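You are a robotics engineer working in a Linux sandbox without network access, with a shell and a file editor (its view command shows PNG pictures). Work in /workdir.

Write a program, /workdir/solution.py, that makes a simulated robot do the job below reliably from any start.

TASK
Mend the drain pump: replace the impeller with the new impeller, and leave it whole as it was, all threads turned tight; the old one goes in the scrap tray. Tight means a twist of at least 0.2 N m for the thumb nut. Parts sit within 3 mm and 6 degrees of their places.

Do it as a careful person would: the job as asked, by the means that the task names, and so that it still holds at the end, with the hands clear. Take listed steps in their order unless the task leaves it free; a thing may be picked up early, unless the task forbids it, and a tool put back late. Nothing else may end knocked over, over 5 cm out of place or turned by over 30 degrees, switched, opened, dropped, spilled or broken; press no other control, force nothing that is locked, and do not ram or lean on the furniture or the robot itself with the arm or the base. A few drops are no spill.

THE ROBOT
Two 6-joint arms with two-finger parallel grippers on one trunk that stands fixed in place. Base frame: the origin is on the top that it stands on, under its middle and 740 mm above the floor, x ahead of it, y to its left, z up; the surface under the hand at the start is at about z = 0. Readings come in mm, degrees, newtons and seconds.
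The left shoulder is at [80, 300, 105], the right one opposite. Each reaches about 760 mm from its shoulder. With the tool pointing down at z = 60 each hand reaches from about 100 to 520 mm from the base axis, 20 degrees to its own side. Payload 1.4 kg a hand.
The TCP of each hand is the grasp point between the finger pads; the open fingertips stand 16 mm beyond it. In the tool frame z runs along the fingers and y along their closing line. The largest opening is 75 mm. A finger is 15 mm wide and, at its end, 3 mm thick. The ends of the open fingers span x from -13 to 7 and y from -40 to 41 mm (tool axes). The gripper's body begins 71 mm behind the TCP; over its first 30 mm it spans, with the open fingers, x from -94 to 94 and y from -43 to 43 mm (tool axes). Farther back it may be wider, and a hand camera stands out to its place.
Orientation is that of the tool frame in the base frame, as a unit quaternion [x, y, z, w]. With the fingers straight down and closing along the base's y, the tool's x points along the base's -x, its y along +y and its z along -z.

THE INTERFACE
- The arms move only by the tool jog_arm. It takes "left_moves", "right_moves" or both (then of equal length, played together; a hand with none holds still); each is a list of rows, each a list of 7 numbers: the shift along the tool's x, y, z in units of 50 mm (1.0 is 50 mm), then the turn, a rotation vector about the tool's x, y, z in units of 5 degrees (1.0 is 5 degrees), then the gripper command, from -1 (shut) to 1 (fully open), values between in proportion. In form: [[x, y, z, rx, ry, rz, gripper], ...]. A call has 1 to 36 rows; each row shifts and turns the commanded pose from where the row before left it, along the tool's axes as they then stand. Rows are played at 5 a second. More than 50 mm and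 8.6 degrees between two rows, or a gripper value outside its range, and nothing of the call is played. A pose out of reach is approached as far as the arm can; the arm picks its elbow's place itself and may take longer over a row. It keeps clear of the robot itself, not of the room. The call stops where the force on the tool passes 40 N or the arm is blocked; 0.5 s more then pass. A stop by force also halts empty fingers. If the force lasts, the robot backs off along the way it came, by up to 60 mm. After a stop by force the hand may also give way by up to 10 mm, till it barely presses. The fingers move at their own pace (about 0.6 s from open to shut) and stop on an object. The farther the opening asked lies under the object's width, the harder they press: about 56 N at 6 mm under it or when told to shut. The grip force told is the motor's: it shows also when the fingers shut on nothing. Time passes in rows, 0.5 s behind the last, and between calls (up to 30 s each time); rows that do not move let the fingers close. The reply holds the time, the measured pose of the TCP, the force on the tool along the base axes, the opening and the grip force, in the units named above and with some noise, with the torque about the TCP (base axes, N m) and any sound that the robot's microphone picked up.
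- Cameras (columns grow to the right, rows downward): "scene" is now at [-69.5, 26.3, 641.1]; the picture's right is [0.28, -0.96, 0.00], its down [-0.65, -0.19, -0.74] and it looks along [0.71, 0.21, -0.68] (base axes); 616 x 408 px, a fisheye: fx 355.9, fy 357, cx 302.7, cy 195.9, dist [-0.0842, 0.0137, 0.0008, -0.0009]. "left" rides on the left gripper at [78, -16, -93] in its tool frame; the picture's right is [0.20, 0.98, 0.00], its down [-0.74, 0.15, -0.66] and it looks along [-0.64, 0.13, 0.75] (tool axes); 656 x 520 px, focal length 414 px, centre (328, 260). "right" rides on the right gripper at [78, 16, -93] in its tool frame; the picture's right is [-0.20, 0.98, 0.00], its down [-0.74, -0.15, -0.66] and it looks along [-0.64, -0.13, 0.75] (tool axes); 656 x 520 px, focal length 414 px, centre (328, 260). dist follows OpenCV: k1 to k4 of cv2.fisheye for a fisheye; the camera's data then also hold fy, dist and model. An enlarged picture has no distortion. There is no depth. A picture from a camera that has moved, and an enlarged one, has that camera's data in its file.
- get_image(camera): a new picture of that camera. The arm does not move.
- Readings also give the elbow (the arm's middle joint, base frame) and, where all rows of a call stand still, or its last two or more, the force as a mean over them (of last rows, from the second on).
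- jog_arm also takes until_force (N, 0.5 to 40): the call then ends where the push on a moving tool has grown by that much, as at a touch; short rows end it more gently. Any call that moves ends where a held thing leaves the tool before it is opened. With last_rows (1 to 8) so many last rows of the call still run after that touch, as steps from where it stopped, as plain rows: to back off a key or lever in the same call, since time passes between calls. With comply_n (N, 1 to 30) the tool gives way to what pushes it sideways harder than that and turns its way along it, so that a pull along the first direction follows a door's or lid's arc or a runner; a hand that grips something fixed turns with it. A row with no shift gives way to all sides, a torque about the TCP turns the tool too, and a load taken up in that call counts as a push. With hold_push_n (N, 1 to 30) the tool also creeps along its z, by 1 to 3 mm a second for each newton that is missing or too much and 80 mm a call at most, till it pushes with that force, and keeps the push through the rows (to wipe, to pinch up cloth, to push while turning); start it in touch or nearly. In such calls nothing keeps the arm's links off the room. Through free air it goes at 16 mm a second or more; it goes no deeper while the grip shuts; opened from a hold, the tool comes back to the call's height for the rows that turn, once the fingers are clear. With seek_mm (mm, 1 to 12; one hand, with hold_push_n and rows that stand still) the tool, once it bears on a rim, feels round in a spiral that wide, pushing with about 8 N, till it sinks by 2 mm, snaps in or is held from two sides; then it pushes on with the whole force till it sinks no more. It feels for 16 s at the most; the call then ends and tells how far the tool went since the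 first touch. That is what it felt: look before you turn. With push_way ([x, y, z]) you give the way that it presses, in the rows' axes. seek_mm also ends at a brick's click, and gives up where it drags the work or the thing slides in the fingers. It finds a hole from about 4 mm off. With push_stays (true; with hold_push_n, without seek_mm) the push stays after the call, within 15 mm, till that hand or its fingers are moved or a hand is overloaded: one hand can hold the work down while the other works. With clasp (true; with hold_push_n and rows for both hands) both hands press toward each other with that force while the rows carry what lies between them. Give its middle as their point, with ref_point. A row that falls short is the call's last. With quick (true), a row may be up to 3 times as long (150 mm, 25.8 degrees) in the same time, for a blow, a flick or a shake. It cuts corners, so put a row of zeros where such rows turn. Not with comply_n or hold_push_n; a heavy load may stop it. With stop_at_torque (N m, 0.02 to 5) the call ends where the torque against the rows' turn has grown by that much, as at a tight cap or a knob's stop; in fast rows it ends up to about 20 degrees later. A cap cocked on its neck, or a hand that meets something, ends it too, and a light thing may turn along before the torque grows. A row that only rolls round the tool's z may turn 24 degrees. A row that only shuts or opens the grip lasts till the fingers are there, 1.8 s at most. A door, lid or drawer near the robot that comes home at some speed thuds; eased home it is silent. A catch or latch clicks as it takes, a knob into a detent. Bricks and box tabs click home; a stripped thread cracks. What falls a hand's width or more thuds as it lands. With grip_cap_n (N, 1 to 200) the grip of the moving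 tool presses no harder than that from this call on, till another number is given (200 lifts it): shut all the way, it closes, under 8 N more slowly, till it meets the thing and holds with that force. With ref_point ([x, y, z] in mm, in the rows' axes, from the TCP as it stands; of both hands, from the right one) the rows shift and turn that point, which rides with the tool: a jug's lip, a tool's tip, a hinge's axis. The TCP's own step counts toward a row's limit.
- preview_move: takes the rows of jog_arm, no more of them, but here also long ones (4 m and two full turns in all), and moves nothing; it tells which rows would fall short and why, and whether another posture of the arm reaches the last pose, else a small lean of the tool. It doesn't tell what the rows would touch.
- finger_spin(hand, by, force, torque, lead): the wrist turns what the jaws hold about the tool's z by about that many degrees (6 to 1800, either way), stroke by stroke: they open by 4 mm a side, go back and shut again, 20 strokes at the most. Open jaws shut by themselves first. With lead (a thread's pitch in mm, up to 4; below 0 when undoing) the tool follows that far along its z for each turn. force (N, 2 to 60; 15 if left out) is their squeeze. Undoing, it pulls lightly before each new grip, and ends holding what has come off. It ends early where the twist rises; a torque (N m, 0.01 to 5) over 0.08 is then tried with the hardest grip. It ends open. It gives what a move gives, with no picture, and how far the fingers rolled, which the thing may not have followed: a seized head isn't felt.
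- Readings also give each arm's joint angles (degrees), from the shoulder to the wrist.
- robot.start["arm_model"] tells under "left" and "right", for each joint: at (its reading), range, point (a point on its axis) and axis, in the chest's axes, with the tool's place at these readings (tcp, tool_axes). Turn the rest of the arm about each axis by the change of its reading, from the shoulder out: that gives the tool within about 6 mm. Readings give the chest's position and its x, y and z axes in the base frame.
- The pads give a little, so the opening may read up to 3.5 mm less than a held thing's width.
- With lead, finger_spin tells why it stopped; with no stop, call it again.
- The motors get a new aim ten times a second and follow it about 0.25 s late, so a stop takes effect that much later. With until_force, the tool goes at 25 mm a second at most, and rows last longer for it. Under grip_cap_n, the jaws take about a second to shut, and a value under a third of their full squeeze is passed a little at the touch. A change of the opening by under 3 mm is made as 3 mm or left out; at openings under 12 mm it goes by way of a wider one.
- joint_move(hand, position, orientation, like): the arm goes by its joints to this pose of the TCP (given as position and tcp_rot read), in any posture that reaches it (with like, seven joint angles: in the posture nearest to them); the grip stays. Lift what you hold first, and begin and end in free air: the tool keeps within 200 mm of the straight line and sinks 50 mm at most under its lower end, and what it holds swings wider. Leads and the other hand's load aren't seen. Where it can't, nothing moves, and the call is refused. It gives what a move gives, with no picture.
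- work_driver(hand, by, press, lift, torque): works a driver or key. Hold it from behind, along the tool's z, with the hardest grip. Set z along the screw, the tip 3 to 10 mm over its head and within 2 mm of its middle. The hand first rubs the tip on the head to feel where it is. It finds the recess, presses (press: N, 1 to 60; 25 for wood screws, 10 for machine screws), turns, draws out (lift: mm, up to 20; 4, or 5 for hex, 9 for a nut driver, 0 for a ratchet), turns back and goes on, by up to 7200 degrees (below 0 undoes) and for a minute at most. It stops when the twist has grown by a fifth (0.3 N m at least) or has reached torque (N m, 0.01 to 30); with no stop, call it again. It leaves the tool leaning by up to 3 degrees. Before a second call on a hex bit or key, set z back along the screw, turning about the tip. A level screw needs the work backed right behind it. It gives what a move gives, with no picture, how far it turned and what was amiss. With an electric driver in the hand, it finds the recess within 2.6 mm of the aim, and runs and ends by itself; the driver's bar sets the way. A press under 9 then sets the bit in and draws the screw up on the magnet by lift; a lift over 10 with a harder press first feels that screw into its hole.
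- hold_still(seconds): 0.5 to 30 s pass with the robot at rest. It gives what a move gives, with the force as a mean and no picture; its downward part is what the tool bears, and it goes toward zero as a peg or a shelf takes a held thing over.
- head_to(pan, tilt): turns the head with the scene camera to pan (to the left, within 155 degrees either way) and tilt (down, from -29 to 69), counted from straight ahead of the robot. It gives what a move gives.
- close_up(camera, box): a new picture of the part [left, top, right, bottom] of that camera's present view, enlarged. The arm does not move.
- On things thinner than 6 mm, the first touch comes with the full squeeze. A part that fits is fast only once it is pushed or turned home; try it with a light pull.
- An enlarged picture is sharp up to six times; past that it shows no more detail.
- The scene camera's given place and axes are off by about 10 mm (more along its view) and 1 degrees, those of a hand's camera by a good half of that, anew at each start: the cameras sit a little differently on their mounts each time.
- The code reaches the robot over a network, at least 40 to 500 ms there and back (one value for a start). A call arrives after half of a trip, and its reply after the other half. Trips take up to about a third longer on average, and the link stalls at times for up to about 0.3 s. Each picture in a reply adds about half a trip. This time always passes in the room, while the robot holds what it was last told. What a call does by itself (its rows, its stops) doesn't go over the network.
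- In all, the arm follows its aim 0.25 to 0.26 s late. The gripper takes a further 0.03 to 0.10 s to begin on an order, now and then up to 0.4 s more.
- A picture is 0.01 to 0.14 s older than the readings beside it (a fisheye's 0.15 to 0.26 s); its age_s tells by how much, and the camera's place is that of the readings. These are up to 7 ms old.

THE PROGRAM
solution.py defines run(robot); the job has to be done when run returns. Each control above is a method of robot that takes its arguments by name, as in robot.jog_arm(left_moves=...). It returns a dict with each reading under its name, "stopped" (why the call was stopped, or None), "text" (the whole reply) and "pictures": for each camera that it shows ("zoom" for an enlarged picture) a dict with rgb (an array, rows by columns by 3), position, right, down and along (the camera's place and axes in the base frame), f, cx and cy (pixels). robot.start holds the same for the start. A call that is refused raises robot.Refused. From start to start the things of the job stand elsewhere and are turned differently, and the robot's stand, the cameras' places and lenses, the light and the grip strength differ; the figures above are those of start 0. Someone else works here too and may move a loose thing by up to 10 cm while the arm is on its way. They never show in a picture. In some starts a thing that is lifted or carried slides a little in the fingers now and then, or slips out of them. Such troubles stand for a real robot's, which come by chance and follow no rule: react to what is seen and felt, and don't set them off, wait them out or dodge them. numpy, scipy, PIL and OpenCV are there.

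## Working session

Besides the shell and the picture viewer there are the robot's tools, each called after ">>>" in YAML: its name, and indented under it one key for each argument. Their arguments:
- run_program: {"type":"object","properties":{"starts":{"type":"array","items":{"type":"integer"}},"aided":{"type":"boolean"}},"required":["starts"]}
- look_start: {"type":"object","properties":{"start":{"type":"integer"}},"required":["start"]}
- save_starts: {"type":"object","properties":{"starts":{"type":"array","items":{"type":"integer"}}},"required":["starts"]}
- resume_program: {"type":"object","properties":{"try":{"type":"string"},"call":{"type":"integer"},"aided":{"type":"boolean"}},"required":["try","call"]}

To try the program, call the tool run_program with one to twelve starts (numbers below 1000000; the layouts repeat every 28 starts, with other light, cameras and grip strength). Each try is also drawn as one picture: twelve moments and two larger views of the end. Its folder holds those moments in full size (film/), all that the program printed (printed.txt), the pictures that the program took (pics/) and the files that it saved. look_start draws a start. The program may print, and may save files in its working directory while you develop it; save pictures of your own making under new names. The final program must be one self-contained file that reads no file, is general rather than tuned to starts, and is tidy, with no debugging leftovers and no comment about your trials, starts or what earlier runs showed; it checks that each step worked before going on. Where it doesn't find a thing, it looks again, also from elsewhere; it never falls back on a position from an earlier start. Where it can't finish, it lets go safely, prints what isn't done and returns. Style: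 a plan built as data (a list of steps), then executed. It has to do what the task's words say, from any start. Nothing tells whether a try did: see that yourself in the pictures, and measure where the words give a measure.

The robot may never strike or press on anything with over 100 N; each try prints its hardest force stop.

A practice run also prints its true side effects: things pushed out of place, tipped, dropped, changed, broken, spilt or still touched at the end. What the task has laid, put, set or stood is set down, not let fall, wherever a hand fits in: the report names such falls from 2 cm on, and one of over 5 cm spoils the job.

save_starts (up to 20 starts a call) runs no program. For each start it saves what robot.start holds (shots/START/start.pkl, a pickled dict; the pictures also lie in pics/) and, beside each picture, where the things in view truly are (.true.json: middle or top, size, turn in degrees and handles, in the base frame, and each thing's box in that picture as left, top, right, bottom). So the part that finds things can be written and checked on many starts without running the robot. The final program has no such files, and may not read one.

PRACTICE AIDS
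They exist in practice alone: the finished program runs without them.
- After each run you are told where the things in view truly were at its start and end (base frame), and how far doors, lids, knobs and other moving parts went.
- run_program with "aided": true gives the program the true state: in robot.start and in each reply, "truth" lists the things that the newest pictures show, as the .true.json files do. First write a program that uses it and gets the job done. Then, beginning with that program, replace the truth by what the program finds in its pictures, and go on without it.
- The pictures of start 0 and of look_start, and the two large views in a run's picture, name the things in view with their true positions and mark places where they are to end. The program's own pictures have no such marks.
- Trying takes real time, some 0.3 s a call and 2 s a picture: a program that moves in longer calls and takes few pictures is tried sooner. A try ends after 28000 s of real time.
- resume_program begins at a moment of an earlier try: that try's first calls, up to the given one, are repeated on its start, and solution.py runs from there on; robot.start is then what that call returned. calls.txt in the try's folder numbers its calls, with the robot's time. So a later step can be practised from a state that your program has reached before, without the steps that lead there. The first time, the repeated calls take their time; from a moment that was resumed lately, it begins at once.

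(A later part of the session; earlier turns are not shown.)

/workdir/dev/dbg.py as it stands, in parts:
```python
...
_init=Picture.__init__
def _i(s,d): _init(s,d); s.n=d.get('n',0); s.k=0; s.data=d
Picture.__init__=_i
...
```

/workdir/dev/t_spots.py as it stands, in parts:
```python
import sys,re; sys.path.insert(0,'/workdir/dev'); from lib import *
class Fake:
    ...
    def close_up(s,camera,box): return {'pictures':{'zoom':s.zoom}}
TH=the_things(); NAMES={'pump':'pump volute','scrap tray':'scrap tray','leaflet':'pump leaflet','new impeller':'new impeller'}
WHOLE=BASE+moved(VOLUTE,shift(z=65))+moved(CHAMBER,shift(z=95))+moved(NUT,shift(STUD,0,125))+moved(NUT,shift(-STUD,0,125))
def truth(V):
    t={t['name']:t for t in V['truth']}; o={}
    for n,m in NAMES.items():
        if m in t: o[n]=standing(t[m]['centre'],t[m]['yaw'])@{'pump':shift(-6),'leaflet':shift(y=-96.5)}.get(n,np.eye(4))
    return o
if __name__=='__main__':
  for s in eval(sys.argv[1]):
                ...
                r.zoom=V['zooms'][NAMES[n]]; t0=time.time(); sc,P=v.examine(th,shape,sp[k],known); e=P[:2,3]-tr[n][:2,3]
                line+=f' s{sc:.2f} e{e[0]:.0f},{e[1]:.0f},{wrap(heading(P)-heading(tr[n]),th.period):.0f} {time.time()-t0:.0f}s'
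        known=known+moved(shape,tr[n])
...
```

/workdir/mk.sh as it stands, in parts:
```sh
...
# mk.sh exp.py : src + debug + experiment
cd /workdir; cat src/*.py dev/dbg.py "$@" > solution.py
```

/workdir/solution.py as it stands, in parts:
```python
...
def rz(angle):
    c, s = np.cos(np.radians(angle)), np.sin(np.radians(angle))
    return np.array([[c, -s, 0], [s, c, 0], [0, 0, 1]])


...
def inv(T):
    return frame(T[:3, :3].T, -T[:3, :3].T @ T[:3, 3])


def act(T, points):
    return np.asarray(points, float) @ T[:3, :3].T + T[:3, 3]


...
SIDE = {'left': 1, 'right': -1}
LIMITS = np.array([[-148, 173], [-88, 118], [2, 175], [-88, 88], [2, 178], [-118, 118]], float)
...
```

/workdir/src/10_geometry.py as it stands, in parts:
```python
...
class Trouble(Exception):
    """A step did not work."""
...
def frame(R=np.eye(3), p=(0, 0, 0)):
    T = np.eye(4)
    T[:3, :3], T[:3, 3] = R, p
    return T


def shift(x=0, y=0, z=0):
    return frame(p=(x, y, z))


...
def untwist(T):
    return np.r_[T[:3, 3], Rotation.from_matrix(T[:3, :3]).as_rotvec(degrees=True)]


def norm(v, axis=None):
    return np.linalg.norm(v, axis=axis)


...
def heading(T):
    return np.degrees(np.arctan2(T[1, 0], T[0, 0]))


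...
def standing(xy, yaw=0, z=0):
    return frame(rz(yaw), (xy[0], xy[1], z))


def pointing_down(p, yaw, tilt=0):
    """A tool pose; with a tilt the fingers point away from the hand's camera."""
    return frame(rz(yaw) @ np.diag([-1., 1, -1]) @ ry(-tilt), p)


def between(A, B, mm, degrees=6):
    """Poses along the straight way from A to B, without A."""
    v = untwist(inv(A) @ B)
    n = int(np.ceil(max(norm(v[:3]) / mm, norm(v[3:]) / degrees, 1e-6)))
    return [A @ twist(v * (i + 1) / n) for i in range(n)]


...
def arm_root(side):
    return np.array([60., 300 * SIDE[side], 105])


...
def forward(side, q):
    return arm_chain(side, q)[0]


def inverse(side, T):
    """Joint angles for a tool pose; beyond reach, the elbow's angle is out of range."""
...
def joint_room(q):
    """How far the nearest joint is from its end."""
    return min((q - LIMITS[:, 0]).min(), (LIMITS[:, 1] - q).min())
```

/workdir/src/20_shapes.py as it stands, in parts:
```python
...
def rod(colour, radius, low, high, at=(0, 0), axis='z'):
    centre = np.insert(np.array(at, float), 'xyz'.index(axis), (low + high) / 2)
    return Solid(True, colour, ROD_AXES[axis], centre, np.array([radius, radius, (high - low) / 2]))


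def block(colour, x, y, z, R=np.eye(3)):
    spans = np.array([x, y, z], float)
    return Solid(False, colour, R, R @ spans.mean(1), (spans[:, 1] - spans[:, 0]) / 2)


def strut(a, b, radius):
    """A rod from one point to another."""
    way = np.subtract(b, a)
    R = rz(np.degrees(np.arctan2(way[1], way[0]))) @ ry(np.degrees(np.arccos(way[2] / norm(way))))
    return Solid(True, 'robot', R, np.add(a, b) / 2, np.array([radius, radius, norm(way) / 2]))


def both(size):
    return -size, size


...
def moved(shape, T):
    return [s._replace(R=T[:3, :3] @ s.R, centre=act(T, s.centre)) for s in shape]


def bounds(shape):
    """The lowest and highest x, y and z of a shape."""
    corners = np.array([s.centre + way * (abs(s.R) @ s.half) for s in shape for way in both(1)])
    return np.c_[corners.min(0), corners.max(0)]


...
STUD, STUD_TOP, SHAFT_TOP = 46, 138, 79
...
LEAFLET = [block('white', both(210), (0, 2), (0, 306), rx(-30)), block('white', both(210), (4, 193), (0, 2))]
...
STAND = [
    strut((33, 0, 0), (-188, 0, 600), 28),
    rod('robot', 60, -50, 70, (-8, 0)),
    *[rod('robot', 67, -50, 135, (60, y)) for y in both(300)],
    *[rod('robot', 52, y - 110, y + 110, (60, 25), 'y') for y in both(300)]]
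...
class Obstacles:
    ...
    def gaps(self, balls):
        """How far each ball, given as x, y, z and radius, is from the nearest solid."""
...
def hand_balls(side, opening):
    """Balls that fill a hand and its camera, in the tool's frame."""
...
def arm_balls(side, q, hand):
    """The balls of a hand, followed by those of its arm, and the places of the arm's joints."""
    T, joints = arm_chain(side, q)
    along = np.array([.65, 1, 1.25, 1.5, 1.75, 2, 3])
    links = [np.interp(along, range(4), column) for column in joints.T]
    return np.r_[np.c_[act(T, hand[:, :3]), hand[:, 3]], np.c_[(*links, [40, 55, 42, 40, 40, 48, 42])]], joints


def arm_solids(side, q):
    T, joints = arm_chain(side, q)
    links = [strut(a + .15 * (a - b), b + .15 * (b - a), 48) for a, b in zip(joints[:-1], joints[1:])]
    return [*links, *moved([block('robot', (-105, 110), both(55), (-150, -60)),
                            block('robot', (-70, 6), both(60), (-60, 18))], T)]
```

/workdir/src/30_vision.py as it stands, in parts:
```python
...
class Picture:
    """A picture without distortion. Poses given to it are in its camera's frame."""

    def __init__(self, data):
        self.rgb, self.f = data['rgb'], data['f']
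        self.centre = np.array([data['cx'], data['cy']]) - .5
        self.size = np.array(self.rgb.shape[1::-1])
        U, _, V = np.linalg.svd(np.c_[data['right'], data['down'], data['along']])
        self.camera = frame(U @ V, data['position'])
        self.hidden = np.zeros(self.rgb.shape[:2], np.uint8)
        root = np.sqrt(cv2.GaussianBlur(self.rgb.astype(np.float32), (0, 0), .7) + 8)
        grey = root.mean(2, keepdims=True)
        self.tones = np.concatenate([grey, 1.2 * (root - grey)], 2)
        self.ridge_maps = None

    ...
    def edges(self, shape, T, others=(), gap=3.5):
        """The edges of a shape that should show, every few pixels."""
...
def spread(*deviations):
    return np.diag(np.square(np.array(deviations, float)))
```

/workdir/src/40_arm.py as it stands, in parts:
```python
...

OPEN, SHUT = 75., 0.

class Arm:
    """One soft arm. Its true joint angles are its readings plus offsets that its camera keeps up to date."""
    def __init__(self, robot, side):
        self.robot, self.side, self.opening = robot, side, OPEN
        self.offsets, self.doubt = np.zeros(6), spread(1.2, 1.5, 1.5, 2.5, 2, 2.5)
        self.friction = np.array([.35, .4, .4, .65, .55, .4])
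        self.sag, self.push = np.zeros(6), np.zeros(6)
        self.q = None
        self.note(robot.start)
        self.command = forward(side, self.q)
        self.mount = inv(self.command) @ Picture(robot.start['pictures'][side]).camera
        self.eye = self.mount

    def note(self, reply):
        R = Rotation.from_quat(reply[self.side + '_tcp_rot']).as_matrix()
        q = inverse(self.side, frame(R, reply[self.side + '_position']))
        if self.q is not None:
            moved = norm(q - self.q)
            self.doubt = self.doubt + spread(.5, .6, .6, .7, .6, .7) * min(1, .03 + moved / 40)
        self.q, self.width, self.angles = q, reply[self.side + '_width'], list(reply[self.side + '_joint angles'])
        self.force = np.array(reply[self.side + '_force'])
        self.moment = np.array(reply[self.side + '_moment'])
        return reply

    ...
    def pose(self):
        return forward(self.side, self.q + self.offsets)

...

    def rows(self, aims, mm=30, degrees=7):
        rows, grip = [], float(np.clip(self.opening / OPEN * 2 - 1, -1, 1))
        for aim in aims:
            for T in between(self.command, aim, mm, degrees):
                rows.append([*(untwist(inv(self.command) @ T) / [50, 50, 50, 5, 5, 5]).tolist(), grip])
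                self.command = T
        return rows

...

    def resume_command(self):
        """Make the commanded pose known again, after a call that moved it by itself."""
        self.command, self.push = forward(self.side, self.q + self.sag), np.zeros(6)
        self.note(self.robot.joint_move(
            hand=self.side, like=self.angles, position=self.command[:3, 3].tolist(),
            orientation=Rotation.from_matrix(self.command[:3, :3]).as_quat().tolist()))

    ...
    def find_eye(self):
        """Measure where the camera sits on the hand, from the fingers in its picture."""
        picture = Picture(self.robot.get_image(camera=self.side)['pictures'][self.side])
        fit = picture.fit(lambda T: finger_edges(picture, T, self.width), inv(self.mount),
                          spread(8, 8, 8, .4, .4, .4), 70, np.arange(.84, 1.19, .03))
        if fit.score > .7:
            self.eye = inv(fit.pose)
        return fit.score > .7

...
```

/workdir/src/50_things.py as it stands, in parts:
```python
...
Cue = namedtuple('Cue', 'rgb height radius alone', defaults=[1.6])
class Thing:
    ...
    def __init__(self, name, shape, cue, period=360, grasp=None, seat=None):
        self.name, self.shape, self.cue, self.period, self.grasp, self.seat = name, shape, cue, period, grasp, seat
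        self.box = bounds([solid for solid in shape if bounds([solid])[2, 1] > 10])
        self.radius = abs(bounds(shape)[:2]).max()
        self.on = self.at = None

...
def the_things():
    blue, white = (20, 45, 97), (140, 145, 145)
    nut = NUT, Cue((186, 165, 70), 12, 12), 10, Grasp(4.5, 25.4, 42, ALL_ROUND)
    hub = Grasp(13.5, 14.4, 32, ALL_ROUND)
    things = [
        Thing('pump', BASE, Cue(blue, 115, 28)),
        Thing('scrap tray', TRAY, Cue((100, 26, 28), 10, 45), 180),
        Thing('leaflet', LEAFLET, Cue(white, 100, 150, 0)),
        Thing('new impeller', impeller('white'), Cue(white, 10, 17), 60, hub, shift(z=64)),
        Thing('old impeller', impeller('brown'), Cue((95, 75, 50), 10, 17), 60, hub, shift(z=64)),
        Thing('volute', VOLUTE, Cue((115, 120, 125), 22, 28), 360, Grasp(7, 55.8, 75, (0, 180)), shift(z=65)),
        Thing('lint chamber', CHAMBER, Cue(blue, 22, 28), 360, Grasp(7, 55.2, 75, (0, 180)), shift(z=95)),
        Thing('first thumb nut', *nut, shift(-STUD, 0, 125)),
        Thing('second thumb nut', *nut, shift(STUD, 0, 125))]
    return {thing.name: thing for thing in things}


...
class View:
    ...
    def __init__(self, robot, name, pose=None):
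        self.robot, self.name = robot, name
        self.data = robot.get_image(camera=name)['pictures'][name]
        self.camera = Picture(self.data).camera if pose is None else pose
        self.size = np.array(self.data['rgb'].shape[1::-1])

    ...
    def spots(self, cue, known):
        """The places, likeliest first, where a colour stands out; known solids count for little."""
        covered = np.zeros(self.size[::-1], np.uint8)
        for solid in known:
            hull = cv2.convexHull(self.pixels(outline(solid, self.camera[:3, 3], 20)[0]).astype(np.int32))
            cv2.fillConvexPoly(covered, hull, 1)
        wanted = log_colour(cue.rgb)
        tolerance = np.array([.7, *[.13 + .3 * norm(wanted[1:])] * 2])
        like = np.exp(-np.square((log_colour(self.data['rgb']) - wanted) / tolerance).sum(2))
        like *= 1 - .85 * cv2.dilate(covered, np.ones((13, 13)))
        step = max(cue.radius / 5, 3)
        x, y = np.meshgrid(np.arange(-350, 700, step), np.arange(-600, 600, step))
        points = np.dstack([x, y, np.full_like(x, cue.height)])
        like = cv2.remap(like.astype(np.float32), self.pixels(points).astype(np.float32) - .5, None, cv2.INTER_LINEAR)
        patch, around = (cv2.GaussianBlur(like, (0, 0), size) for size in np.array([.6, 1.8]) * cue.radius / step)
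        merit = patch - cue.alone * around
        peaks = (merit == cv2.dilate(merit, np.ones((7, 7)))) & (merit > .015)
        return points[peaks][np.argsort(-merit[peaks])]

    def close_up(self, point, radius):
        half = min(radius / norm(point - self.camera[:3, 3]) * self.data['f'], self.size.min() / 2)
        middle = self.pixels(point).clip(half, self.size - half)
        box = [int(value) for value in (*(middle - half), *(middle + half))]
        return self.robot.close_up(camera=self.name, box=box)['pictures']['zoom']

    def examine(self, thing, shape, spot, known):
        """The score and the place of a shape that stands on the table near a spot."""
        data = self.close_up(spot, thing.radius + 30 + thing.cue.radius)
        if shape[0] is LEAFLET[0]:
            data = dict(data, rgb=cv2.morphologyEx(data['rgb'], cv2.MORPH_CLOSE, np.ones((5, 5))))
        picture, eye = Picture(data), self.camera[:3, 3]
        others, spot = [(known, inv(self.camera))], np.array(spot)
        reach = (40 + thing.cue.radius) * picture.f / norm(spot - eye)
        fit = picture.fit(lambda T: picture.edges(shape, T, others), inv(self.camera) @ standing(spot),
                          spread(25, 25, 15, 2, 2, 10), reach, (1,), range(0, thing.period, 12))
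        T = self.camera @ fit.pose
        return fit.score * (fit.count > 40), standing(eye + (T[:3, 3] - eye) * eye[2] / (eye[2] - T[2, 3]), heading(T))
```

```bash
cd /workdir && python3 - <<'E'
p='src/50_things.py'; s=open(p).read()
old=s[s.index("    def examine(self"):]
s=s.replace(old,'''    def examine(self, thing, shape, spot, known):
        """The score and the place of a shape that stands on the table near a spot."""
        data, eye = self.close_up(spot, thing.radius + 40 + thing.cue.radius), self.camera[:3, 3]
        if thing.shape is LEAFLET:
            data = dict(data, rgb=cv2.morphologyEx(data['rgb'], cv2.MORPH_CLOSE, np.ones((5, 5))))
        others, away = [(known, inv(self.camera))], spot - eye
        place = standing(spot, np.degrees(np.arctan2(away[1], away[0])) - 90)
        rough = Picture(data, min(1, 70 * norm(away) / thing.radius / data['f']))
        for picture, reach, scales, turns in (
                (rough, 40 + thing.cue.radius, (1,), np.arange(-thing.period / 2, thing.period / 2, 10)),
                (Picture(data), 8 + thing.radius / 8, (.975, 1, 1.025), np.arange(0, thing.period - 45, 90))):
            fit = picture.fit(lambda T: picture.edges(shape, T, others), inv(self.camera) @ place,
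                              spread(25, 25, 15, 2, 2, 10), reach * picture.f / norm(away), scales, turns)
            T = self.camera @ fit.pose
            place = standing(eye + (T[:3, 3] - eye) * eye[2] / (eye[2] - T[2, 3]), heading(T))
        return fit.score * (fit.count > 40), place


''')
s=s.replace("Cue(white, 100, 150, 0))","Cue(white, 100, 150, 0), 120)")
s=s.replace("x, y = np.meshgrid(np.arange(-350, 700, step)","x, y = np.meshgrid(np.arange(-350, 600, step)")
s=s.replace("patch, around = (cv2.GaussianBlur(like, (0, 0), size) for size in np.array([.6, 1.8]) * cue.radius / step)","patch, around = (cv2.GaussianBlur(like, (0, 0), size * cue.radius / step, borderType=cv2.BORDER_CONSTANT)\n                         for size in (.6, 1.8))")
s=s.replace("np.arange(0, thing.period - 45, 90)","np.arange(0, thing.period / 2 + 1, 90)")
open(p,'w').write(s)
p='src/30_vision.py'; s=open(p).read()
s=s.replace('''    def __init__(self, data):
        self.rgb, self.f = data['rgb'], data['f']
        self.centre = np.array([data['cx'], data['cy']]) - .5''','''    def __init__(self, data, scale=1):
        self.rgb = cv2.resize(data['rgb'], None, fx=scale, fy=scale, interpolation=cv2.INTER_AREA)
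        self.f, self.centre = data['f'] * scale, np.array([data['cx'], data['cy']]) * scale - .5''')
open(p,'w').write(s)
p='dev/t_spots.py'; s=open(p).read()
s=s.replace("x<25+th","x<40+th").replace(",th.period):.0f}",",th.period if n!='leaflet' else 360):.0f}")
open(p,'w').write(s)
p='dev/dbg.py'; s=open(p).read()
s=s.replace("def _i(s,d): _init(s,d);","def _i(s,d,*a): _init(s,d,*a);")
open(p,'w').write(s)
E
python3 dev/t_spots.py 'range(9)' 1 > /tmp/o1 & python3 dev/t_spots.py 'range(9,18)' 1 >/tmp/o2; wait; cat /tmp/o1 /tmp/o2
```

```text
 0 | pump 0/5 d35 s0.81 e7,-1,-1 7s | scrap 0/1 d16 s0.80 e3,1,-0 1s | leafl 0/3 d48 s0.83 e10,-3,-0 1s | new i 0/40 d7 s0.82 e5,2,-0 2s
 1 | pump 0/5 d43 s0.83 e2,5,1 7s | scrap 0/1 d5 s0.85 e7,4,1 1s | leafl 0/2 d29 s0.95 e9,4,1 1s | new i 0/32 d1 s0.81 e-1,3,1 2s
 2 | pump 0/10 d38 s0.78 e-1,8,-0 7s | scrap 0/1 d14 s0.80 e-3,4,0 1s | leafl 0/2 d78 s0.84 e6,10,0 1s
 3 | pump 0/6 d30 s0.80 e4,1,0 7s | scrap 0/1 d15 s0.83 e6,-9,-0 1s | leafl 1/3 d59 s1.00 e11,3,0 1s | new i 0/38 d7 s0.84 e-2,-5,1 2s
 4 | pump 0/5 d28 s0.83 e11,-9,0 7s | scrap 0/1 d18 s0.76 e14,-21,-0 1s | leafl 0/3 d73 s1.00 e30,-14,0 1s | new i 0/34 d13 s0.79 e2,-18,0 2s
 5 | pump 0/5 d31 s0.82 e4,0,1 7s | scrap 0/1 d8 s0.80 e5,3,0 1s | leafl 0/2 d39 s0.92 e6,-1,1 1s | new i 0/34 d5 s0.88 e6,1,1 2s
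 6 | pump 0/7 d43 s0.85 e1,2,0 7s | scrap 0/1 d16 s0.83 e1,-7,0 1s | leafl 0/4 d24 s0.94 e12,-3,0 1s | new i 0/27 d4 s0.70 e1,5,-0 2s
 7 | pump 0/9 d16 s0.85 e12,-19,-1 7s | scrap 0/1 d36 s0.74 e10,-15,-1 1s | leafl 0/2 d64 s0.81 e13,-20,-1 2s | new i 1/45 d17 s0.82 e13,-13,-1 2s
 8 | pump 0/4 d56 s0.79 e-16,7,0 8s | scrap 0/1 d11 s0.91 e-16,3,0 1s | leafl 0/4 d82 s0.95 e-11,6,1 2s | new i 0/37 d21 s0.88 e-19,3,0 2s
 9 | pump 0/8 d30 s0.78 e-3,-6,-0 7s | scrap 0/1 d10 s0.77 e-0,-2,0 1s | new i 1/48 d10 s0.84 e-5,-6,-0 2s
10 | pump 0/7 d51 s0.77 e-33,-6,-0 7s | scrap 0/1 d16 s0.78 e-34,-9,-0 1s | leafl 0/2 d118 s0.96 e-31,-10,-0 1s | new i 0/45 d37 s0.74 e-32,-9,-0 2s
11 | pump 0/7 d25 s0.82 e9,-12,0 7s | scrap 0/1 d33 s0.69 e11,-3,-0 1s | leafl 0/2 d99 s0.90 e9,-16,0 1s | new i 0/40 d9 s0.78 e9,-7,0 2s
12 | pump 0/8 d44 s0.79 e-18,-5,0 7s | scrap 0/1 d27 s0.74 e-17,-6,0 1s | leafl 1/3 d25 s0.94 e-16,-8,-0 1s | new i 0/35 d18 s0.83 e-18,-5,-0 2s
13 | pump 0/9 d40 s0.80 e9,14,1 7s | scrap 0/1 d35 s0.72 e11,15,1 1s | leafl 1/3 d77 s0.85 e4,25,-5 1s | new i 0/30 d12 s0.74 e10,13,2 2s
14 | pump 0/6 d35 s0.78 e8,-0,1 7s | scrap 0/1 d15 s0.81 e11,-4,1 1s | leafl 0/3 d28 s0.96 e15,0,1 1s | new i 0/34 d7 s0.77 e12,-1,1 2s
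15 | pump 0/8 d30 s0.77 e4,4,0 7s | scrap 0/1 d15 s0.91 e5,-5,-0 1s | leafl 1/3 d21 s0.95 e13,6,0 1s | new i 0/40 d5 s0.75 e0,-4,0 2s
16 | pump 0/7 d22 s0.88 e12,-9,-0 7s | scrap 0/1 d44 s0.00 e19,-22,8 1s | leafl 0/2 d77 s0.93 e22,-2,-1 1s | new i 0/38 d24 s0.74 e13,-13,0 2s
17 | pump 0/4 d28 s0.83 e10,-0,1 8s | scrap 0/1 d1 s0.81 e11,1,0 1s | leafl 0/2 d48 s0.86 e12,1,0 2s | new i 0/26 d14 s0.90 e12,-0,0 2s
```

```bash
cd /workdir
python3 - <<'E'
p='src/40_arm.py'; s=open(p).read()
old=s[s.index("    def rows(self"):s.index("    def resume_command(")]
s=s.replace(old,'''    def rows(self, aims, mm=45, degrees=8.3):
        rows, grip = [], float(np.clip(self.opening / OPEN * 2 - 1, -1, 1))
        for aim in aims:
            for T in between(self.command, aim, mm, degrees):
                rows.append([*(untwist(inv(self.command) @ T) / [50, 50, 50, 5, 5, 5]).tolist(), grip])
                self.command = T
        return rows

    def jog(self, rows, **options):
        """Play rows. Returns False if a stop that was asked for cut them short."""
        for i in range(0, len(rows), 36):
            reply = self.note(self.robot.jog_arm(**{self.side + '_moves': rows[i:i + 36]}, **options))
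            if reply['stopped'] or 'out of reach' in reply['text']:
                self.resume_command()
                if 'stop_at_torque' in options and reply['stopped']:
                    return False
                raise Trouble(f"the {self.side} arm was stopped ({reply['stopped'] or 'out of reach'})")
        return True

    def follow(self, path, wait=0, **options):
        """Go through joint readings, leading each joint by what its friction holds back."""
        aims, last = [self.command] * wait, self.q
        for q in path:
            self.push = self.friction * np.clip((q - last) / .15, -1, 1)
            aim = np.clip(q + self.sag + self.push, LIMITS[:, 0] + .3, LIMITS[:, 1] - .3)
            aims.append(forward(self.side, aim))
            last = q
        return self.jog(self.rows(aims, *((60, 25) if options.get('quick') else ())), **options)

    def line(self, T, mm=15):
        """Move the tool straight to a pose, by so many mm a row."""
        self.follow([self.joints(P) for P in between(self.pose, T, mm)])

    def nudge(self, T):
        """Correct a small miss."""
        error = self.joints(T) - self.q
        way = np.sign(error) * (abs(error) > .05)
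        self.push = np.where(way == np.sign(self.push), self.push + .8 * error, .7 * way * self.friction)
        self.jog(self.rows([forward(self.side, self.joints(T) + self.sag + self.push)]))

    def lower(self, T, give=5, beyond=20):
        """Go down toward a pose until the tool stays behind its aim. Returns its height over the pose."""
        aim = start = self.pose[2, 3] - T[2, 3]
        while aim > -beyond and self.pose[2, 3] - T[2, 3] - aim < give:
            aim -= 10 if 16 < aim < start - 10 else 4
            self.follow([self.joints(shift(z=aim) @ T)])
        return self.pose[2, 3] - T[2, 3]

    def pull(self, most):
        """Aim ever higher, by so many mm at most. Tells whether the tool came along."""
        start = self.pose
        for aim in range(9, most + 1, 5):
            self.follow([self.joints(shift(z=aim) @ start)])
            if self.pose[2, 3] - start[2, 3] > aim / 3:
                return True
        self.relax()
        return False

    def relax(self):
        """Stop pressing on whatever the tool touches."""
        self.push = np.zeros(6)
        self.jog(self.rows([forward(self.side, self.q + self.sag)]))

    def fingers(self, opening):
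        self.opening = opening
        self.jog(self.rows([self.command]))

''')
s=s.replace("OPEN, SHUT = 75., 0.","OPEN = 75")
s=s.replace("        self.q = None\n","        self.q, self.heard = None, ''\n")
s=s.replace('''        self.force = np.array(reply[self.side + '_force'])
        self.moment = np.array(reply[self.side + '_moment'])
''','''        self.force, self.moment = np.array(reply[self.side + '_force']), np.array(reply[self.side + '_moment'])
        self.heard += str(reply.get('heard', ''))
''')
s=s.replace("spread(8, 8, 8, .4, .4, .4), 70, np.arange(.84, 1.19, .03))","spread(8, 8, 8, .4, .4, .4), 70, np.arange(.84, 1.19, .03))")
open(p,'w').write(s)
E
cat > src/60_bench.py <<'E'
# ------------------------------------------------- the bench, and ways over it

OVER_TABLE, OVER_PUMP = 55, STUD_TOP + 12
TILTS = -25, -15, -5, 5, 10, 15, 20, 25
TOO_NEAR, WELL_CLEAR = 4, 20


def joint_steps(a, b, degrees):
    n = int(abs(b - a).max() / degrees) + 1
    return [a + (b - a) * (i + 1) / n for i in range(n)]


def cramp(room):
    """What it costs to work with so many mm of room."""
    return np.exp(-max(room, TOO_NEAR) / 8) + (room < TOO_NEAR) * (10 + min(TOO_NEAR - room, 50) / 10)


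class Bench:
    """What is known of the arms and the things, and the planning that goes by it."""

    def __init__(self, robot):
        self.robot, self.things = robot, the_things()
        self.arms = [Arm(robot, side) for side in SIDE]
        self.pump, self.head_error = self.things['pump'], np.zeros(3)
        self.table_end = max(arm.pose[0, 3] for arm in self.arms)
        for part in self.things.values():
            if part.seat is not None and part.name != 'new impeller':
                part.put(part.seat, self.pump)

    def other(self, arm):
        return self.arms[arm is self.arms[0]]

    def carried(self, carrier):
        return [thing for thing in self.things.values() if thing.on is carrier]

    def whole(self, thing, without=None):
        """A thing's shape with the parts that sit on it."""
        return sum((moved(part.shape, part.at) for part in self.carried(thing) if part is not without), thing.shape)

    def solids(self, without=None):
        return [solid for thing in self.carried(None) if thing.at is not None and thing is not without
                for solid in moved(self.whole(thing, without), thing.at)]

    def clearance(self, arm, opening, solids, floor, other_q, load=()):
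        """A function of an arm's readings: how far it is from the robot and from the solids that top a floor."""
        hand = np.vstack([hand_balls(arm.side, round(opening)), *(thing.balls() for thing in load)])
        robot = Obstacles(STAND + arm_solids(self.other(arm).side, other_q))
        room = Obstacles([rod('table', 2000, -200, -100), *(s for s in solids if bounds([s])[2, 1] > floor)])

        def clear(q):
            balls, joints = arm_balls(arm.side, q, hand)
            own = Obstacles([strut(*joints[:2], 47)]).gaps(balls[:len(hand)])
            true_balls = arm_balls(arm.side, q + arm.offsets, hand)[0]
            return min(own.min() + TOO_NEAR, robot.gaps(balls).min() + TOO_NEAR, room.gaps(true_balls).min())
        return clear

    def way_clearance(self, arm, other_q):
        solids = [rod('table', 2000, -100, 35), *self.solids()]
        if self.pump.at is not None:
            solids += moved([block('studs', both(STUD + 8), both(28), (0, STUD_TOP))], self.pump.at)
        return self.clearance(arm, max(arm.opening, arm.width), solids, 34, other_q, self.carried(arm))

    def resting(self, arm):
        """Readings that put an arm out of the way."""
        clear = self.way_clearance(arm, self.other(arm).q)
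        swings = SIDE[arm.side] * np.array([45, 30, 60, 15, 0])
        options = [inverse(arm.side, pointing_down(arm_root(arm.side) + rz(a) @ [190, 0, 45], a, 10)) for a in swings]
        return max(options, key=lambda q: min(clear(q), 2 * WELL_CLEAR))

    def lift(self, place):
        """How far a thing has to rise from a place before it can travel."""
        over_pump = (abs(act(inv(self.pump.at), place[:3, 3])[:2]) < [75, 50]).all()
        return (OVER_PUMP if over_pump else OVER_TABLE) - place[2, 3]

    def room_at(self, arm, thing, place, heights=None):
        """A function of the tool's pose on a thing: the room for coming down to it at this place."""
        clear = self.clearance(arm, thing.grasp.opening, self.solids(thing), place[2, 3] + thing.grasp.tips + 1,
                               self.resting(self.other(arm)))

        def room(tool):
            path = [arm.joints(shift(z=z) @ place @ tool) for z in heights or np.linspace(0, self.lift(place), 3)]
            free = 4 * (min(map(joint_room, path)) - 2.5)
            return free if free < 0 else min(free, *map(clear, path))
        return room

    def choose_grasp(self, thing, goal, spins):
        """The arm and the tool's pose that best take a thing and, if it can be done, also bring it to its goal."""
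        options = []
        for arm in self.arms:
            here, there = self.room_at(arm, thing, thing.pose), spins and self.room_at(arm, thing, goal)
            far = sum(norm((T[:3, 3] - arm_root(arm.side))[:2]) ** 2 for T in (thing.pose, goal)) / 1e6
            for tilt in TILTS:
                arriving = lru_cache(None)(lambda yaw: cramp(there(thing.tool(yaw, tilt))))
                for yaw in thing.grasp.turns:
                    tool = thing.tool(yaw, tilt)
                    room = here(tool)
                    if room > TOO_NEAR / 2:
                        cost = 2 * cramp(room) + min((arriving((yaw + spin) % 360) for spin in spins), default=0)
                        roll = arm.joints(thing.pose @ tool)[5]
                        options.append((cost + far + ((tilt - 12) / 45) ** 2 + (roll / 400) ** 2, arm, tool))
        if not options:
            raise Trouble(f'no hand can get at the {thing.name}')
        return min(options, key=lambda option: option[0])[1:]

    def choose_spin(self, thing, goal, spins):
        """The room for bringing a held thing to its goal, and the goal's best turn for that."""
        room, arm = self.room_at(thing.on, thing, goal), thing.on
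        options = [(room(frame(rz(spin)) @ inv(thing.at)), goal @ frame(rz(spin))) for spin in spins]
        return min(options, key=lambda o: cramp(o[0]) + (arm.joints(o[1] @ inv(thing.at))[5] / 400) ** 2)

    def choose_spot(self, thing, near):
        """A free place on the table for a held thing, not far from a point."""
        arm, root = thing.on, arm_root(thing.on.side)
        spots = np.array(list(product(np.arange(110, self.table_end - 25, 20), range(-390, 391, 20), [8], [thing.radius])))
        free = Obstacles(self.solids(thing) + STAND).gaps(spots)
        reach = norm(spots[:, :2] - root[:2], 1)
        costs = 6 * np.maximum(60 - free, 0) + norm(spots[:, :2] - near[:2], 1) + 3 * np.maximum(abs(reach - 280) - 80, 0)
        options = []
        for i in np.argsort(costs)[:150:3]:
            room, place = self.choose_spin(thing, standing(spots[i]), range(0, 360, 30))
            options.append((costs[i] / 200 + cramp(room), place))
            if room > WELL_CLEAR:
                break
        return min(options, key=lambda option: option[0])[1]

    def choose_strokes(self, nut):
        """The arm, its tilt and the widest range of headings in which it can turn a nut on its stud."""
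        options = []
        for arm, tilt in product(self.arms, (5, 10, 15)):
            seat = self.pump.at @ nut.seat
            room, way = self.room_at(arm, nut, seat, [2]), act(inv(seat), arm_root(arm.side))
            yaws = np.degrees(np.arctan2(-way[1], -way[0])) + np.arange(-105, 106, 7.5)
            good = np.array([room(nut.tool(yaw, tilt)) > 8 for yaw in yaws])
            run = max(np.split(yaws, np.flatnonzero(np.diff(good)) + 1)[int(not good[0])::2], key=len, default=[0])
            options.append((run[-1] - run[0] - 2 * abs(tilt - 10) - norm(way[:2]) / 5, arm, tilt, run[0], run[-1]))
        _, arm, tilt, first, last = max(options, key=lambda option: option[0])
        if last - first < 45:
            raise Trouble(f'no hand can turn the {nut.name}')
        return arm, tilt, first, last

    def choose_lookout(self, arm, point):
        """Readings at which an arm's camera looks at a point from a safe distance, or None."""
        clear = self.way_clearance(arm, self.resting(self.other(arm)))
        poses = [pointing_down([*point[:2], z] - rz(yaw) @ [far, 0, 0], yaw, 10)
                 for yaw in range(0, 360, 15) for far in (150, 210) for z in (140, 170)]
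        options = [q for q in map(arm.joints, poses) if joint_room(q) > 4 and abs(q[0]) < 100]
        best = max(options, key=lambda q: min(clear(q), 50) - abs(q - arm.q).max() / 10, default=None)
        return best if best is not None and clear(best) > WELL_CLEAR else None

    def route(self, arm, goal):
        """Readings through which an arm gets to a goal, well clear of everything once it is away from both ends."""
        clear, start = self.way_clearance(arm, self.other(arm).q), arm.q
        ends = [(q, clear(q) - 2) for q in (start, goal)]

        def free(a, b):
            steps = joint_steps(a, b, 2)
            return all(clear(q) >= min(WELL_CLEAR, *(room + abs(q - end).max() / 2 for end, room in ends))
                       for q in steps[::5] + steps)

        def length(vias):
            return sum(norm((b - a) * [2, 2, 2, 1, 1, .5]) for a, b in zip([start, *vias], [*vias, goal]))

        if free(start, goal):
            return [goal]
        chance = np.random.default_rng(0)
        vias = [start + (goal - start) * chance.choice([0, .5, 1]) + chance.normal(0, size, 6) * [1, 1, 1, 1, .2, 1]
                for size in np.linspace(4, 30, 200)]
        vias = sorted((q for q in vias if joint_room(q) > 3 and clear(q) > WELL_CLEAR), key=lambda q: length([q]))
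        firsts, lasts = [], []
        for q in vias:
            leaves, arrives = free(start, q), free(q, goal)
            if leaves and arrives:
                return [q, goal]
            firsts += [q] * leaves
            lasts += [q] * arrives
        for a, b in sorted(product(firsts, lasts), key=length)[:300]:
            if free(a, b):
                return [a, b, goal]
        raise Trouble(f'the {arm.side} arm has no clear way')


E
cat > dev/t_plan.py <<'E'
import sys; sys.path.insert(0,'/workdir/dev'); from t_spots import *
class R0:
    def __init__(s,n): s.start=pickle.load(open(f'/workdir/shots/{n}/start.pkl','rb'))
EXTRA={2:{'new impeller':standing((290,50),0)},9:{'leaflet':standing((-75,-150),93)},16:{'scrap tray':standing((185,-436),-75)}}
def make(n):
    b=Bench(R0(n)); tr=truth(pickle.load(open(f'/workdir/dev/survey/{n}.pkl','rb'))['views'][0]); tr.update(EXTRA.get(n,{}))
    for k,T in tr.items(): b.things[k].put(T)
    return b
def sim(b,out):
    T=b.things
    def go(arm,q):
        o=b.other(arm); r=b.resting(o)
        if abs(o.q-r).max()>3: out.append('.'*(len(b.route(o,r))-1)); o.q=r
        out.append('.'*(len(b.route(arm,q))-1)); arm.q=q
    def top(arm,place,tool): return arm.joints(shift(z=b.lift(place))@place@tool)
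    def pick(t,goal,spins):
        arm,tool=b.choose_grasp(t,goal,spins); arm.opening=arm.width=t.grasp.opening; room=b.room_at(arm,t,t.pose)(tool)
        out.append(f' {t.name[:3]}:{arm.side[0].upper()}{np.degrees(np.arcsin(tool[2,0]))*-1:.0f}/{room:.0f}'); go(arm,top(arm,t.pose,tool)); t.put(inv(tool),arm); arm.opening=arm.width=t.grasp.width
    def park(t,near):
        arm=t.on; P=b.choose_spot(t,near); out.append(f'>({P[0,3]:.0f},{P[1,3]:.0f})/{b.room_at(arm,t,P)(inv(t.at)):.0f}'); go(arm,top(arm,P,inv(t.at))); t.put(P)
    def carry(t,goal,spins,on):
        for _ in range(3):
            pick(t,goal,spins); room,P=b.choose_spin(t,goal,spins)
            if room>TOO_NEAR: out.append(f'>{room:.0f}'); go(t.on,top(t.on,P,inv(t.at))); t.put(inv(on.at)@P,on); return
            park(t,goal[:3,3])
        out.append('FAILED')
    for arm in b.arms: go(arm,b.resting(arm))
    for arm in b.arms:
        q=b.choose_lookout(arm,b.pump.at[:3,3])
        if q is None: out.append('NOLOOK')
        else: go(arm,q)
    W=b.pump.at; nuts=T['first thumb nut'],T['second thumb nut']
    for t in nuts:
        arm,tilt,a,c=b.choose_strokes(t); out.append(f' [{arm.side[0]}{tilt}:{c-a:.0f}]'); t.put(shift(z=5.2)@t.seat,b.pump); pick(t,W,()); park(t,W[:3,3])
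    for t in T['lint chamber'],T['volute']: pick(t,W,()); park(t,W[:3,3])
    carry(T['old impeller'],T['scrap tray'].at@shift(z=4),ALL_ROUND,T['scrap tray'])
    for t in T['new impeller'],T['volute'],T['lint chamber'],*nuts: carry(t,W@t.seat,range(0,360,t.period),b.pump)
    for arm in b.arms: go(arm,b.resting(arm))
if __name__=='__main__':
  for n in eval(sys.argv[1]):
    out=[]; t0=time.time()
    try: sim(make(n),out)
    except Trouble as e: out.append(' TROUBLE '+str(e))
    print(n,''.join(out),f'{time.time()-t0:.0f}s',flush=True)
E
export OMP_NUM_THREADS=1 OPENBLAS_NUM_THREADS=1; python3 dev/t_plan.py 'range(9)' > /tmp/o1 2>&1 & python3 dev/t_plan.py 'range(9,18)' >/tmp/o2 2>&1; wait; cat /tmp/o1 /tmp/o2
```

```text
0  [l5:210] fir:L15/19.>(130,50)/35. [l10:150] sec:L15/19.>(250,210)/33. lin:L15/37.>(330,330)/66. vol:L10/19.>(350,210)/48. old:R20/18>(370,-350)/55. old:R15/65>(370,-350)/65 old:R15/65>(370,-350)/65FAILED new:R20/32>18. vol:L10/48>19. lin:L15/66.>37. fir:L10/37.>19. sec:L10/45.>19. 11s
1  [l5:210] fir:L15/19.>(130,-10)/35. [l10:150] sec:L15/19.>(250,210)/33. lin:L15/37.>(270,350)/68. vol:L10/19.>(330,190)/36. old:R20/18>(370,-190)/59. old:R10/62>(370,-190)/62 old:R10/62>(370,-190)/62FAILED new:L15/24.>20. vol:L10/36.>19. lin:L15/68.>37. fir:L10/37.>19. sec:L10/45.>19. 12s
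2  [l5:210] fir:L15/19.>(290,190)/49. [l5:195] sec:L15/19.>(270,290)/57. lin:L15/43.>(370,390)/66. vol:L10/19.>(210,190)/28. old:R15/20>(270,-110)/65. old:R10/70>(270,-110)/70 old:R10/70>(270,-110)/70FAILED new:L15/20>20. vol:L10/28.>19. lin:L15/66.>43. fir:L15/55.>19. sec:L10/61.>19.. 13s
3  [l5:210] fir:L15/19.>(130,50)/35. [l10:150] sec:L15/19.>(250,210)/33. lin:L15/37.>(270,350)/68. vol:L10/19.>(330,190)/41. old:R20/18>(290,-150)/55. old:R15/61>(290,-150)/61 old:R15/61>(290,-150)/61FAILED new:R20/20>18. vol:L10/41>19. lin:L15/68.>37. fir:L10/37.>19. sec:L10/45.>19. 12s
4  [l5:210] fir:L15/19.>(130,10)/37. [r5:210] sec:R15/19..>(130,-90)/44. lin:L15/33>(250,210)/35. vol:L15/15.>(370,330)/84. old:R15/20>(310,-350)/58. old:R15/57>(310,-350)/57 old:R15/57>(310,-350)/57FAILED new:L25/3.>10. vol:L15/84.>15. lin:L15/35.>33. fir:L10/38.>19. sec:R15/44..>19.. 13s
5 . [l5:195] fir:L15/19.>(130,110)/26. [l5:210] sec:L15/19.>(270,310)/35. lin:L20/32.>(370,390)/72. vol:L15/15.>(250,10)/32. old:L20/18.>(110,-90)/50. old:R15/51.>(350,-190)/61 old:R15/62>(350,-190)/62FAILED new:L15/51.>17. vol:L15/32.>15. lin:L20/72.>32. fir:L10/34.>19. sec:L10/42.>19.. 12s
6  [l5:195] fir:L15/19.>(130,110)/26. [l5:210] sec:L15/19.>(230,-10)/47. lin:L20/32.>(370,390)/49. vol:L15/15.>(230,390)/41. old:L15/17.>(130,-30)/45. old:R15/45.>(310,-110)/64 old:R15/64>(310,-110)/64FAILED new:L20/29>13. vol:L15/41.>15. lin:L20/63.>32. fir:L10/34.>19. sec:L10/46.>19.. 13s
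7  [l5:210] fir:L15/19.>(130,50)/35. [l10:150] sec:L15/19.>(250,210)/33. lin:L15/37.>(330,330)/66. vol:L10/19.>(350,190)/42. old:R20/18>(370,-230)/55. old:R15/65>(370,-230)/65 old:R15/65>(370,-230)/65FAILED new:R20/30>18. vol:L10/42>19. lin:L15/66.>37. fir:L10/37.>19. sec:L10/45.>19. 12s
8  [l5:210] fir:L15/19.>(130,50)/35. [l10:150] sec:L15/19.>(250,210)/33. lin:L15/37.>(330,330)/66. vol:L10/19.>(350,210)/47. old:R20/18>(270,-270)/55. old:R10/54>(270,-270)/54 old:R10/54>(270,-270)/54FAILED new:R20/22>18. vol:L10/47>19. lin:L15/66.>37. fir:L10/37.>19. sec:L10/45.>19. 12s
9 NOLOOK [r10:135] fir:R15/19.>(230,-90)/56. [r5:210] sec:R15/19.>(230,-190)/45. lin:R15/27.>(370,-130)/67. vol:R10/19.>(270,-330)/43. old:R15/18.>(310,-50)/51. old:R15/51>(310,-50)/51 old:R15/51>(310,-50)/51FAILED new:R20/22.>13. vol:R10/43.>19. lin:R15/41.>27. fir:R15/45.>19. sec:R10/46.>19.. 13s
10  [l5:195] fir:L15/19.>(270,310)/25. [l5:210] sec:L15/19.>(310,390)/49. lin:L20/32.>(170,-90)/49. vol:L15/15.>(210,390)/45. old:L20/18.>(210,-10)/23. old:L15/23>(210,-10)/23 old:L15/23>(210,-10)/23FAILED new:L15/35>17. vol:L15/45.>15. lin:L20/49.>32. fir:L10/45.>19. sec:L15/50.>19.. 13s
11  [l5:210] fir:L15/19.>(130,50)/35. [l10:150] sec:L15/19.>(130,-50)/42. lin:L15/37.>(250,390)/61. vol:L10/19.>(230,210)/35. old:R20/18>(250,-370)/55. old:R20/55>(250,-370)/55 old:R20/55>(250,-370)/55FAILED new:L15/36.>20. vol:L10/35.>19. lin:L15/61.>37. fir:L10/37.>19. sec:R15/39.>19. 12s
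12  [l5:210] fir:L15/19.>(130,10)/37. [l10:150] sec:L15/19.>(250,210)/33. lin:L15/37.>(270,350)/68. vol:L10/19.>(330,190)/30. old:L15/20.>(110,-30)/19. old:R25/20.>(310,-110)/47. old:R25/54>(310,-110)/54FAILED new:L15/42.>20. vol:L10/30.>19. lin:L15/68.>37. fir:L10/38.>19. sec:L10/45.>19. 14s
13  [l5:210] fir:L15/19.>(330,70)/60. [r5:210] sec:R15/19.>(330,-50)/50. lin:L15/42.>(250,210)/35. vol:L10/19.>(370,330)/83. old:R20/18>(290,-330)/57. old:R20/52>(290,-330)/52 old:R20/52>(290,-330)/52FAILED new:R15/27>20. vol:L10/83>19. lin:L15/35.>42. fir:L10/61.>19. sec:R10/53.>19.. 12s
14  [l5:210] fir:L15/19.>(130,50)/35. [l10:150] sec:L15/19.>(250,210)/33. lin:L15/37.>(250,350)/72. vol:L10/19.>(350,110)/22. old:R20/18.>(270,-230)/45. old:R10/60>(270,-230)/60 old:R10/60>(270,-230)/60FAILED new:R20/48>18. vol:L10/22.>19. lin:L15/72.>37. fir:L10/37.>19. sec:L10/45.>19. 11s
15  [l5:210] fir:L15/19.>(130,10)/37. [r5:210] sec:R15/19..>(130,-90)/44. lin:L15/33>(250,210)/35. vol:L15/15.>(370,330)/84. old:R20/18>(270,-370)/41. old:R20/59>(270,-370)/59 old:R20/59>(270,-370)/59FAILED new:R-25/13.>17. vol:L15/84>15. lin:L15/35.>33. fir:L10/38.>19. sec:R15/44..>19.. 14s
16 NOLOOK [r5:210] fir:R15/19.>(210,10)/32. [r10:150] sec:R15/19.>(130,-10)/33. lin:R20/31.>(370,-390)/53. vol:R15/15.>(110,90)/33. old:R20/18.>(270,-370)/29. old:R20/29>(270,-370)/29 old:R20/29>(270,-370)/29FAILED new:R15/33>17. vol:R15/33.>15. lin:R20/48.>31. fir:R10/49.>19. sec:R15/34.>19.. 12s
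17  [l5:210] fir:L15/19.>(210,150)/37. [r5:210] sec:R15/19.>(290,-250)/53. lin:L15/42.>(270,350)/87. vol:L10/19.>(110,110)/36. old:R15/20.>(270,-350)/67. old:R15/50>(270,-350)/50 old:R15/50>(270,-350)/50FAILED new:R15/33.>20. vol:L10/36.>19. lin:L15/87.>42. fir:L10/37.>19. sec:R10/46.>19.. 14s
```

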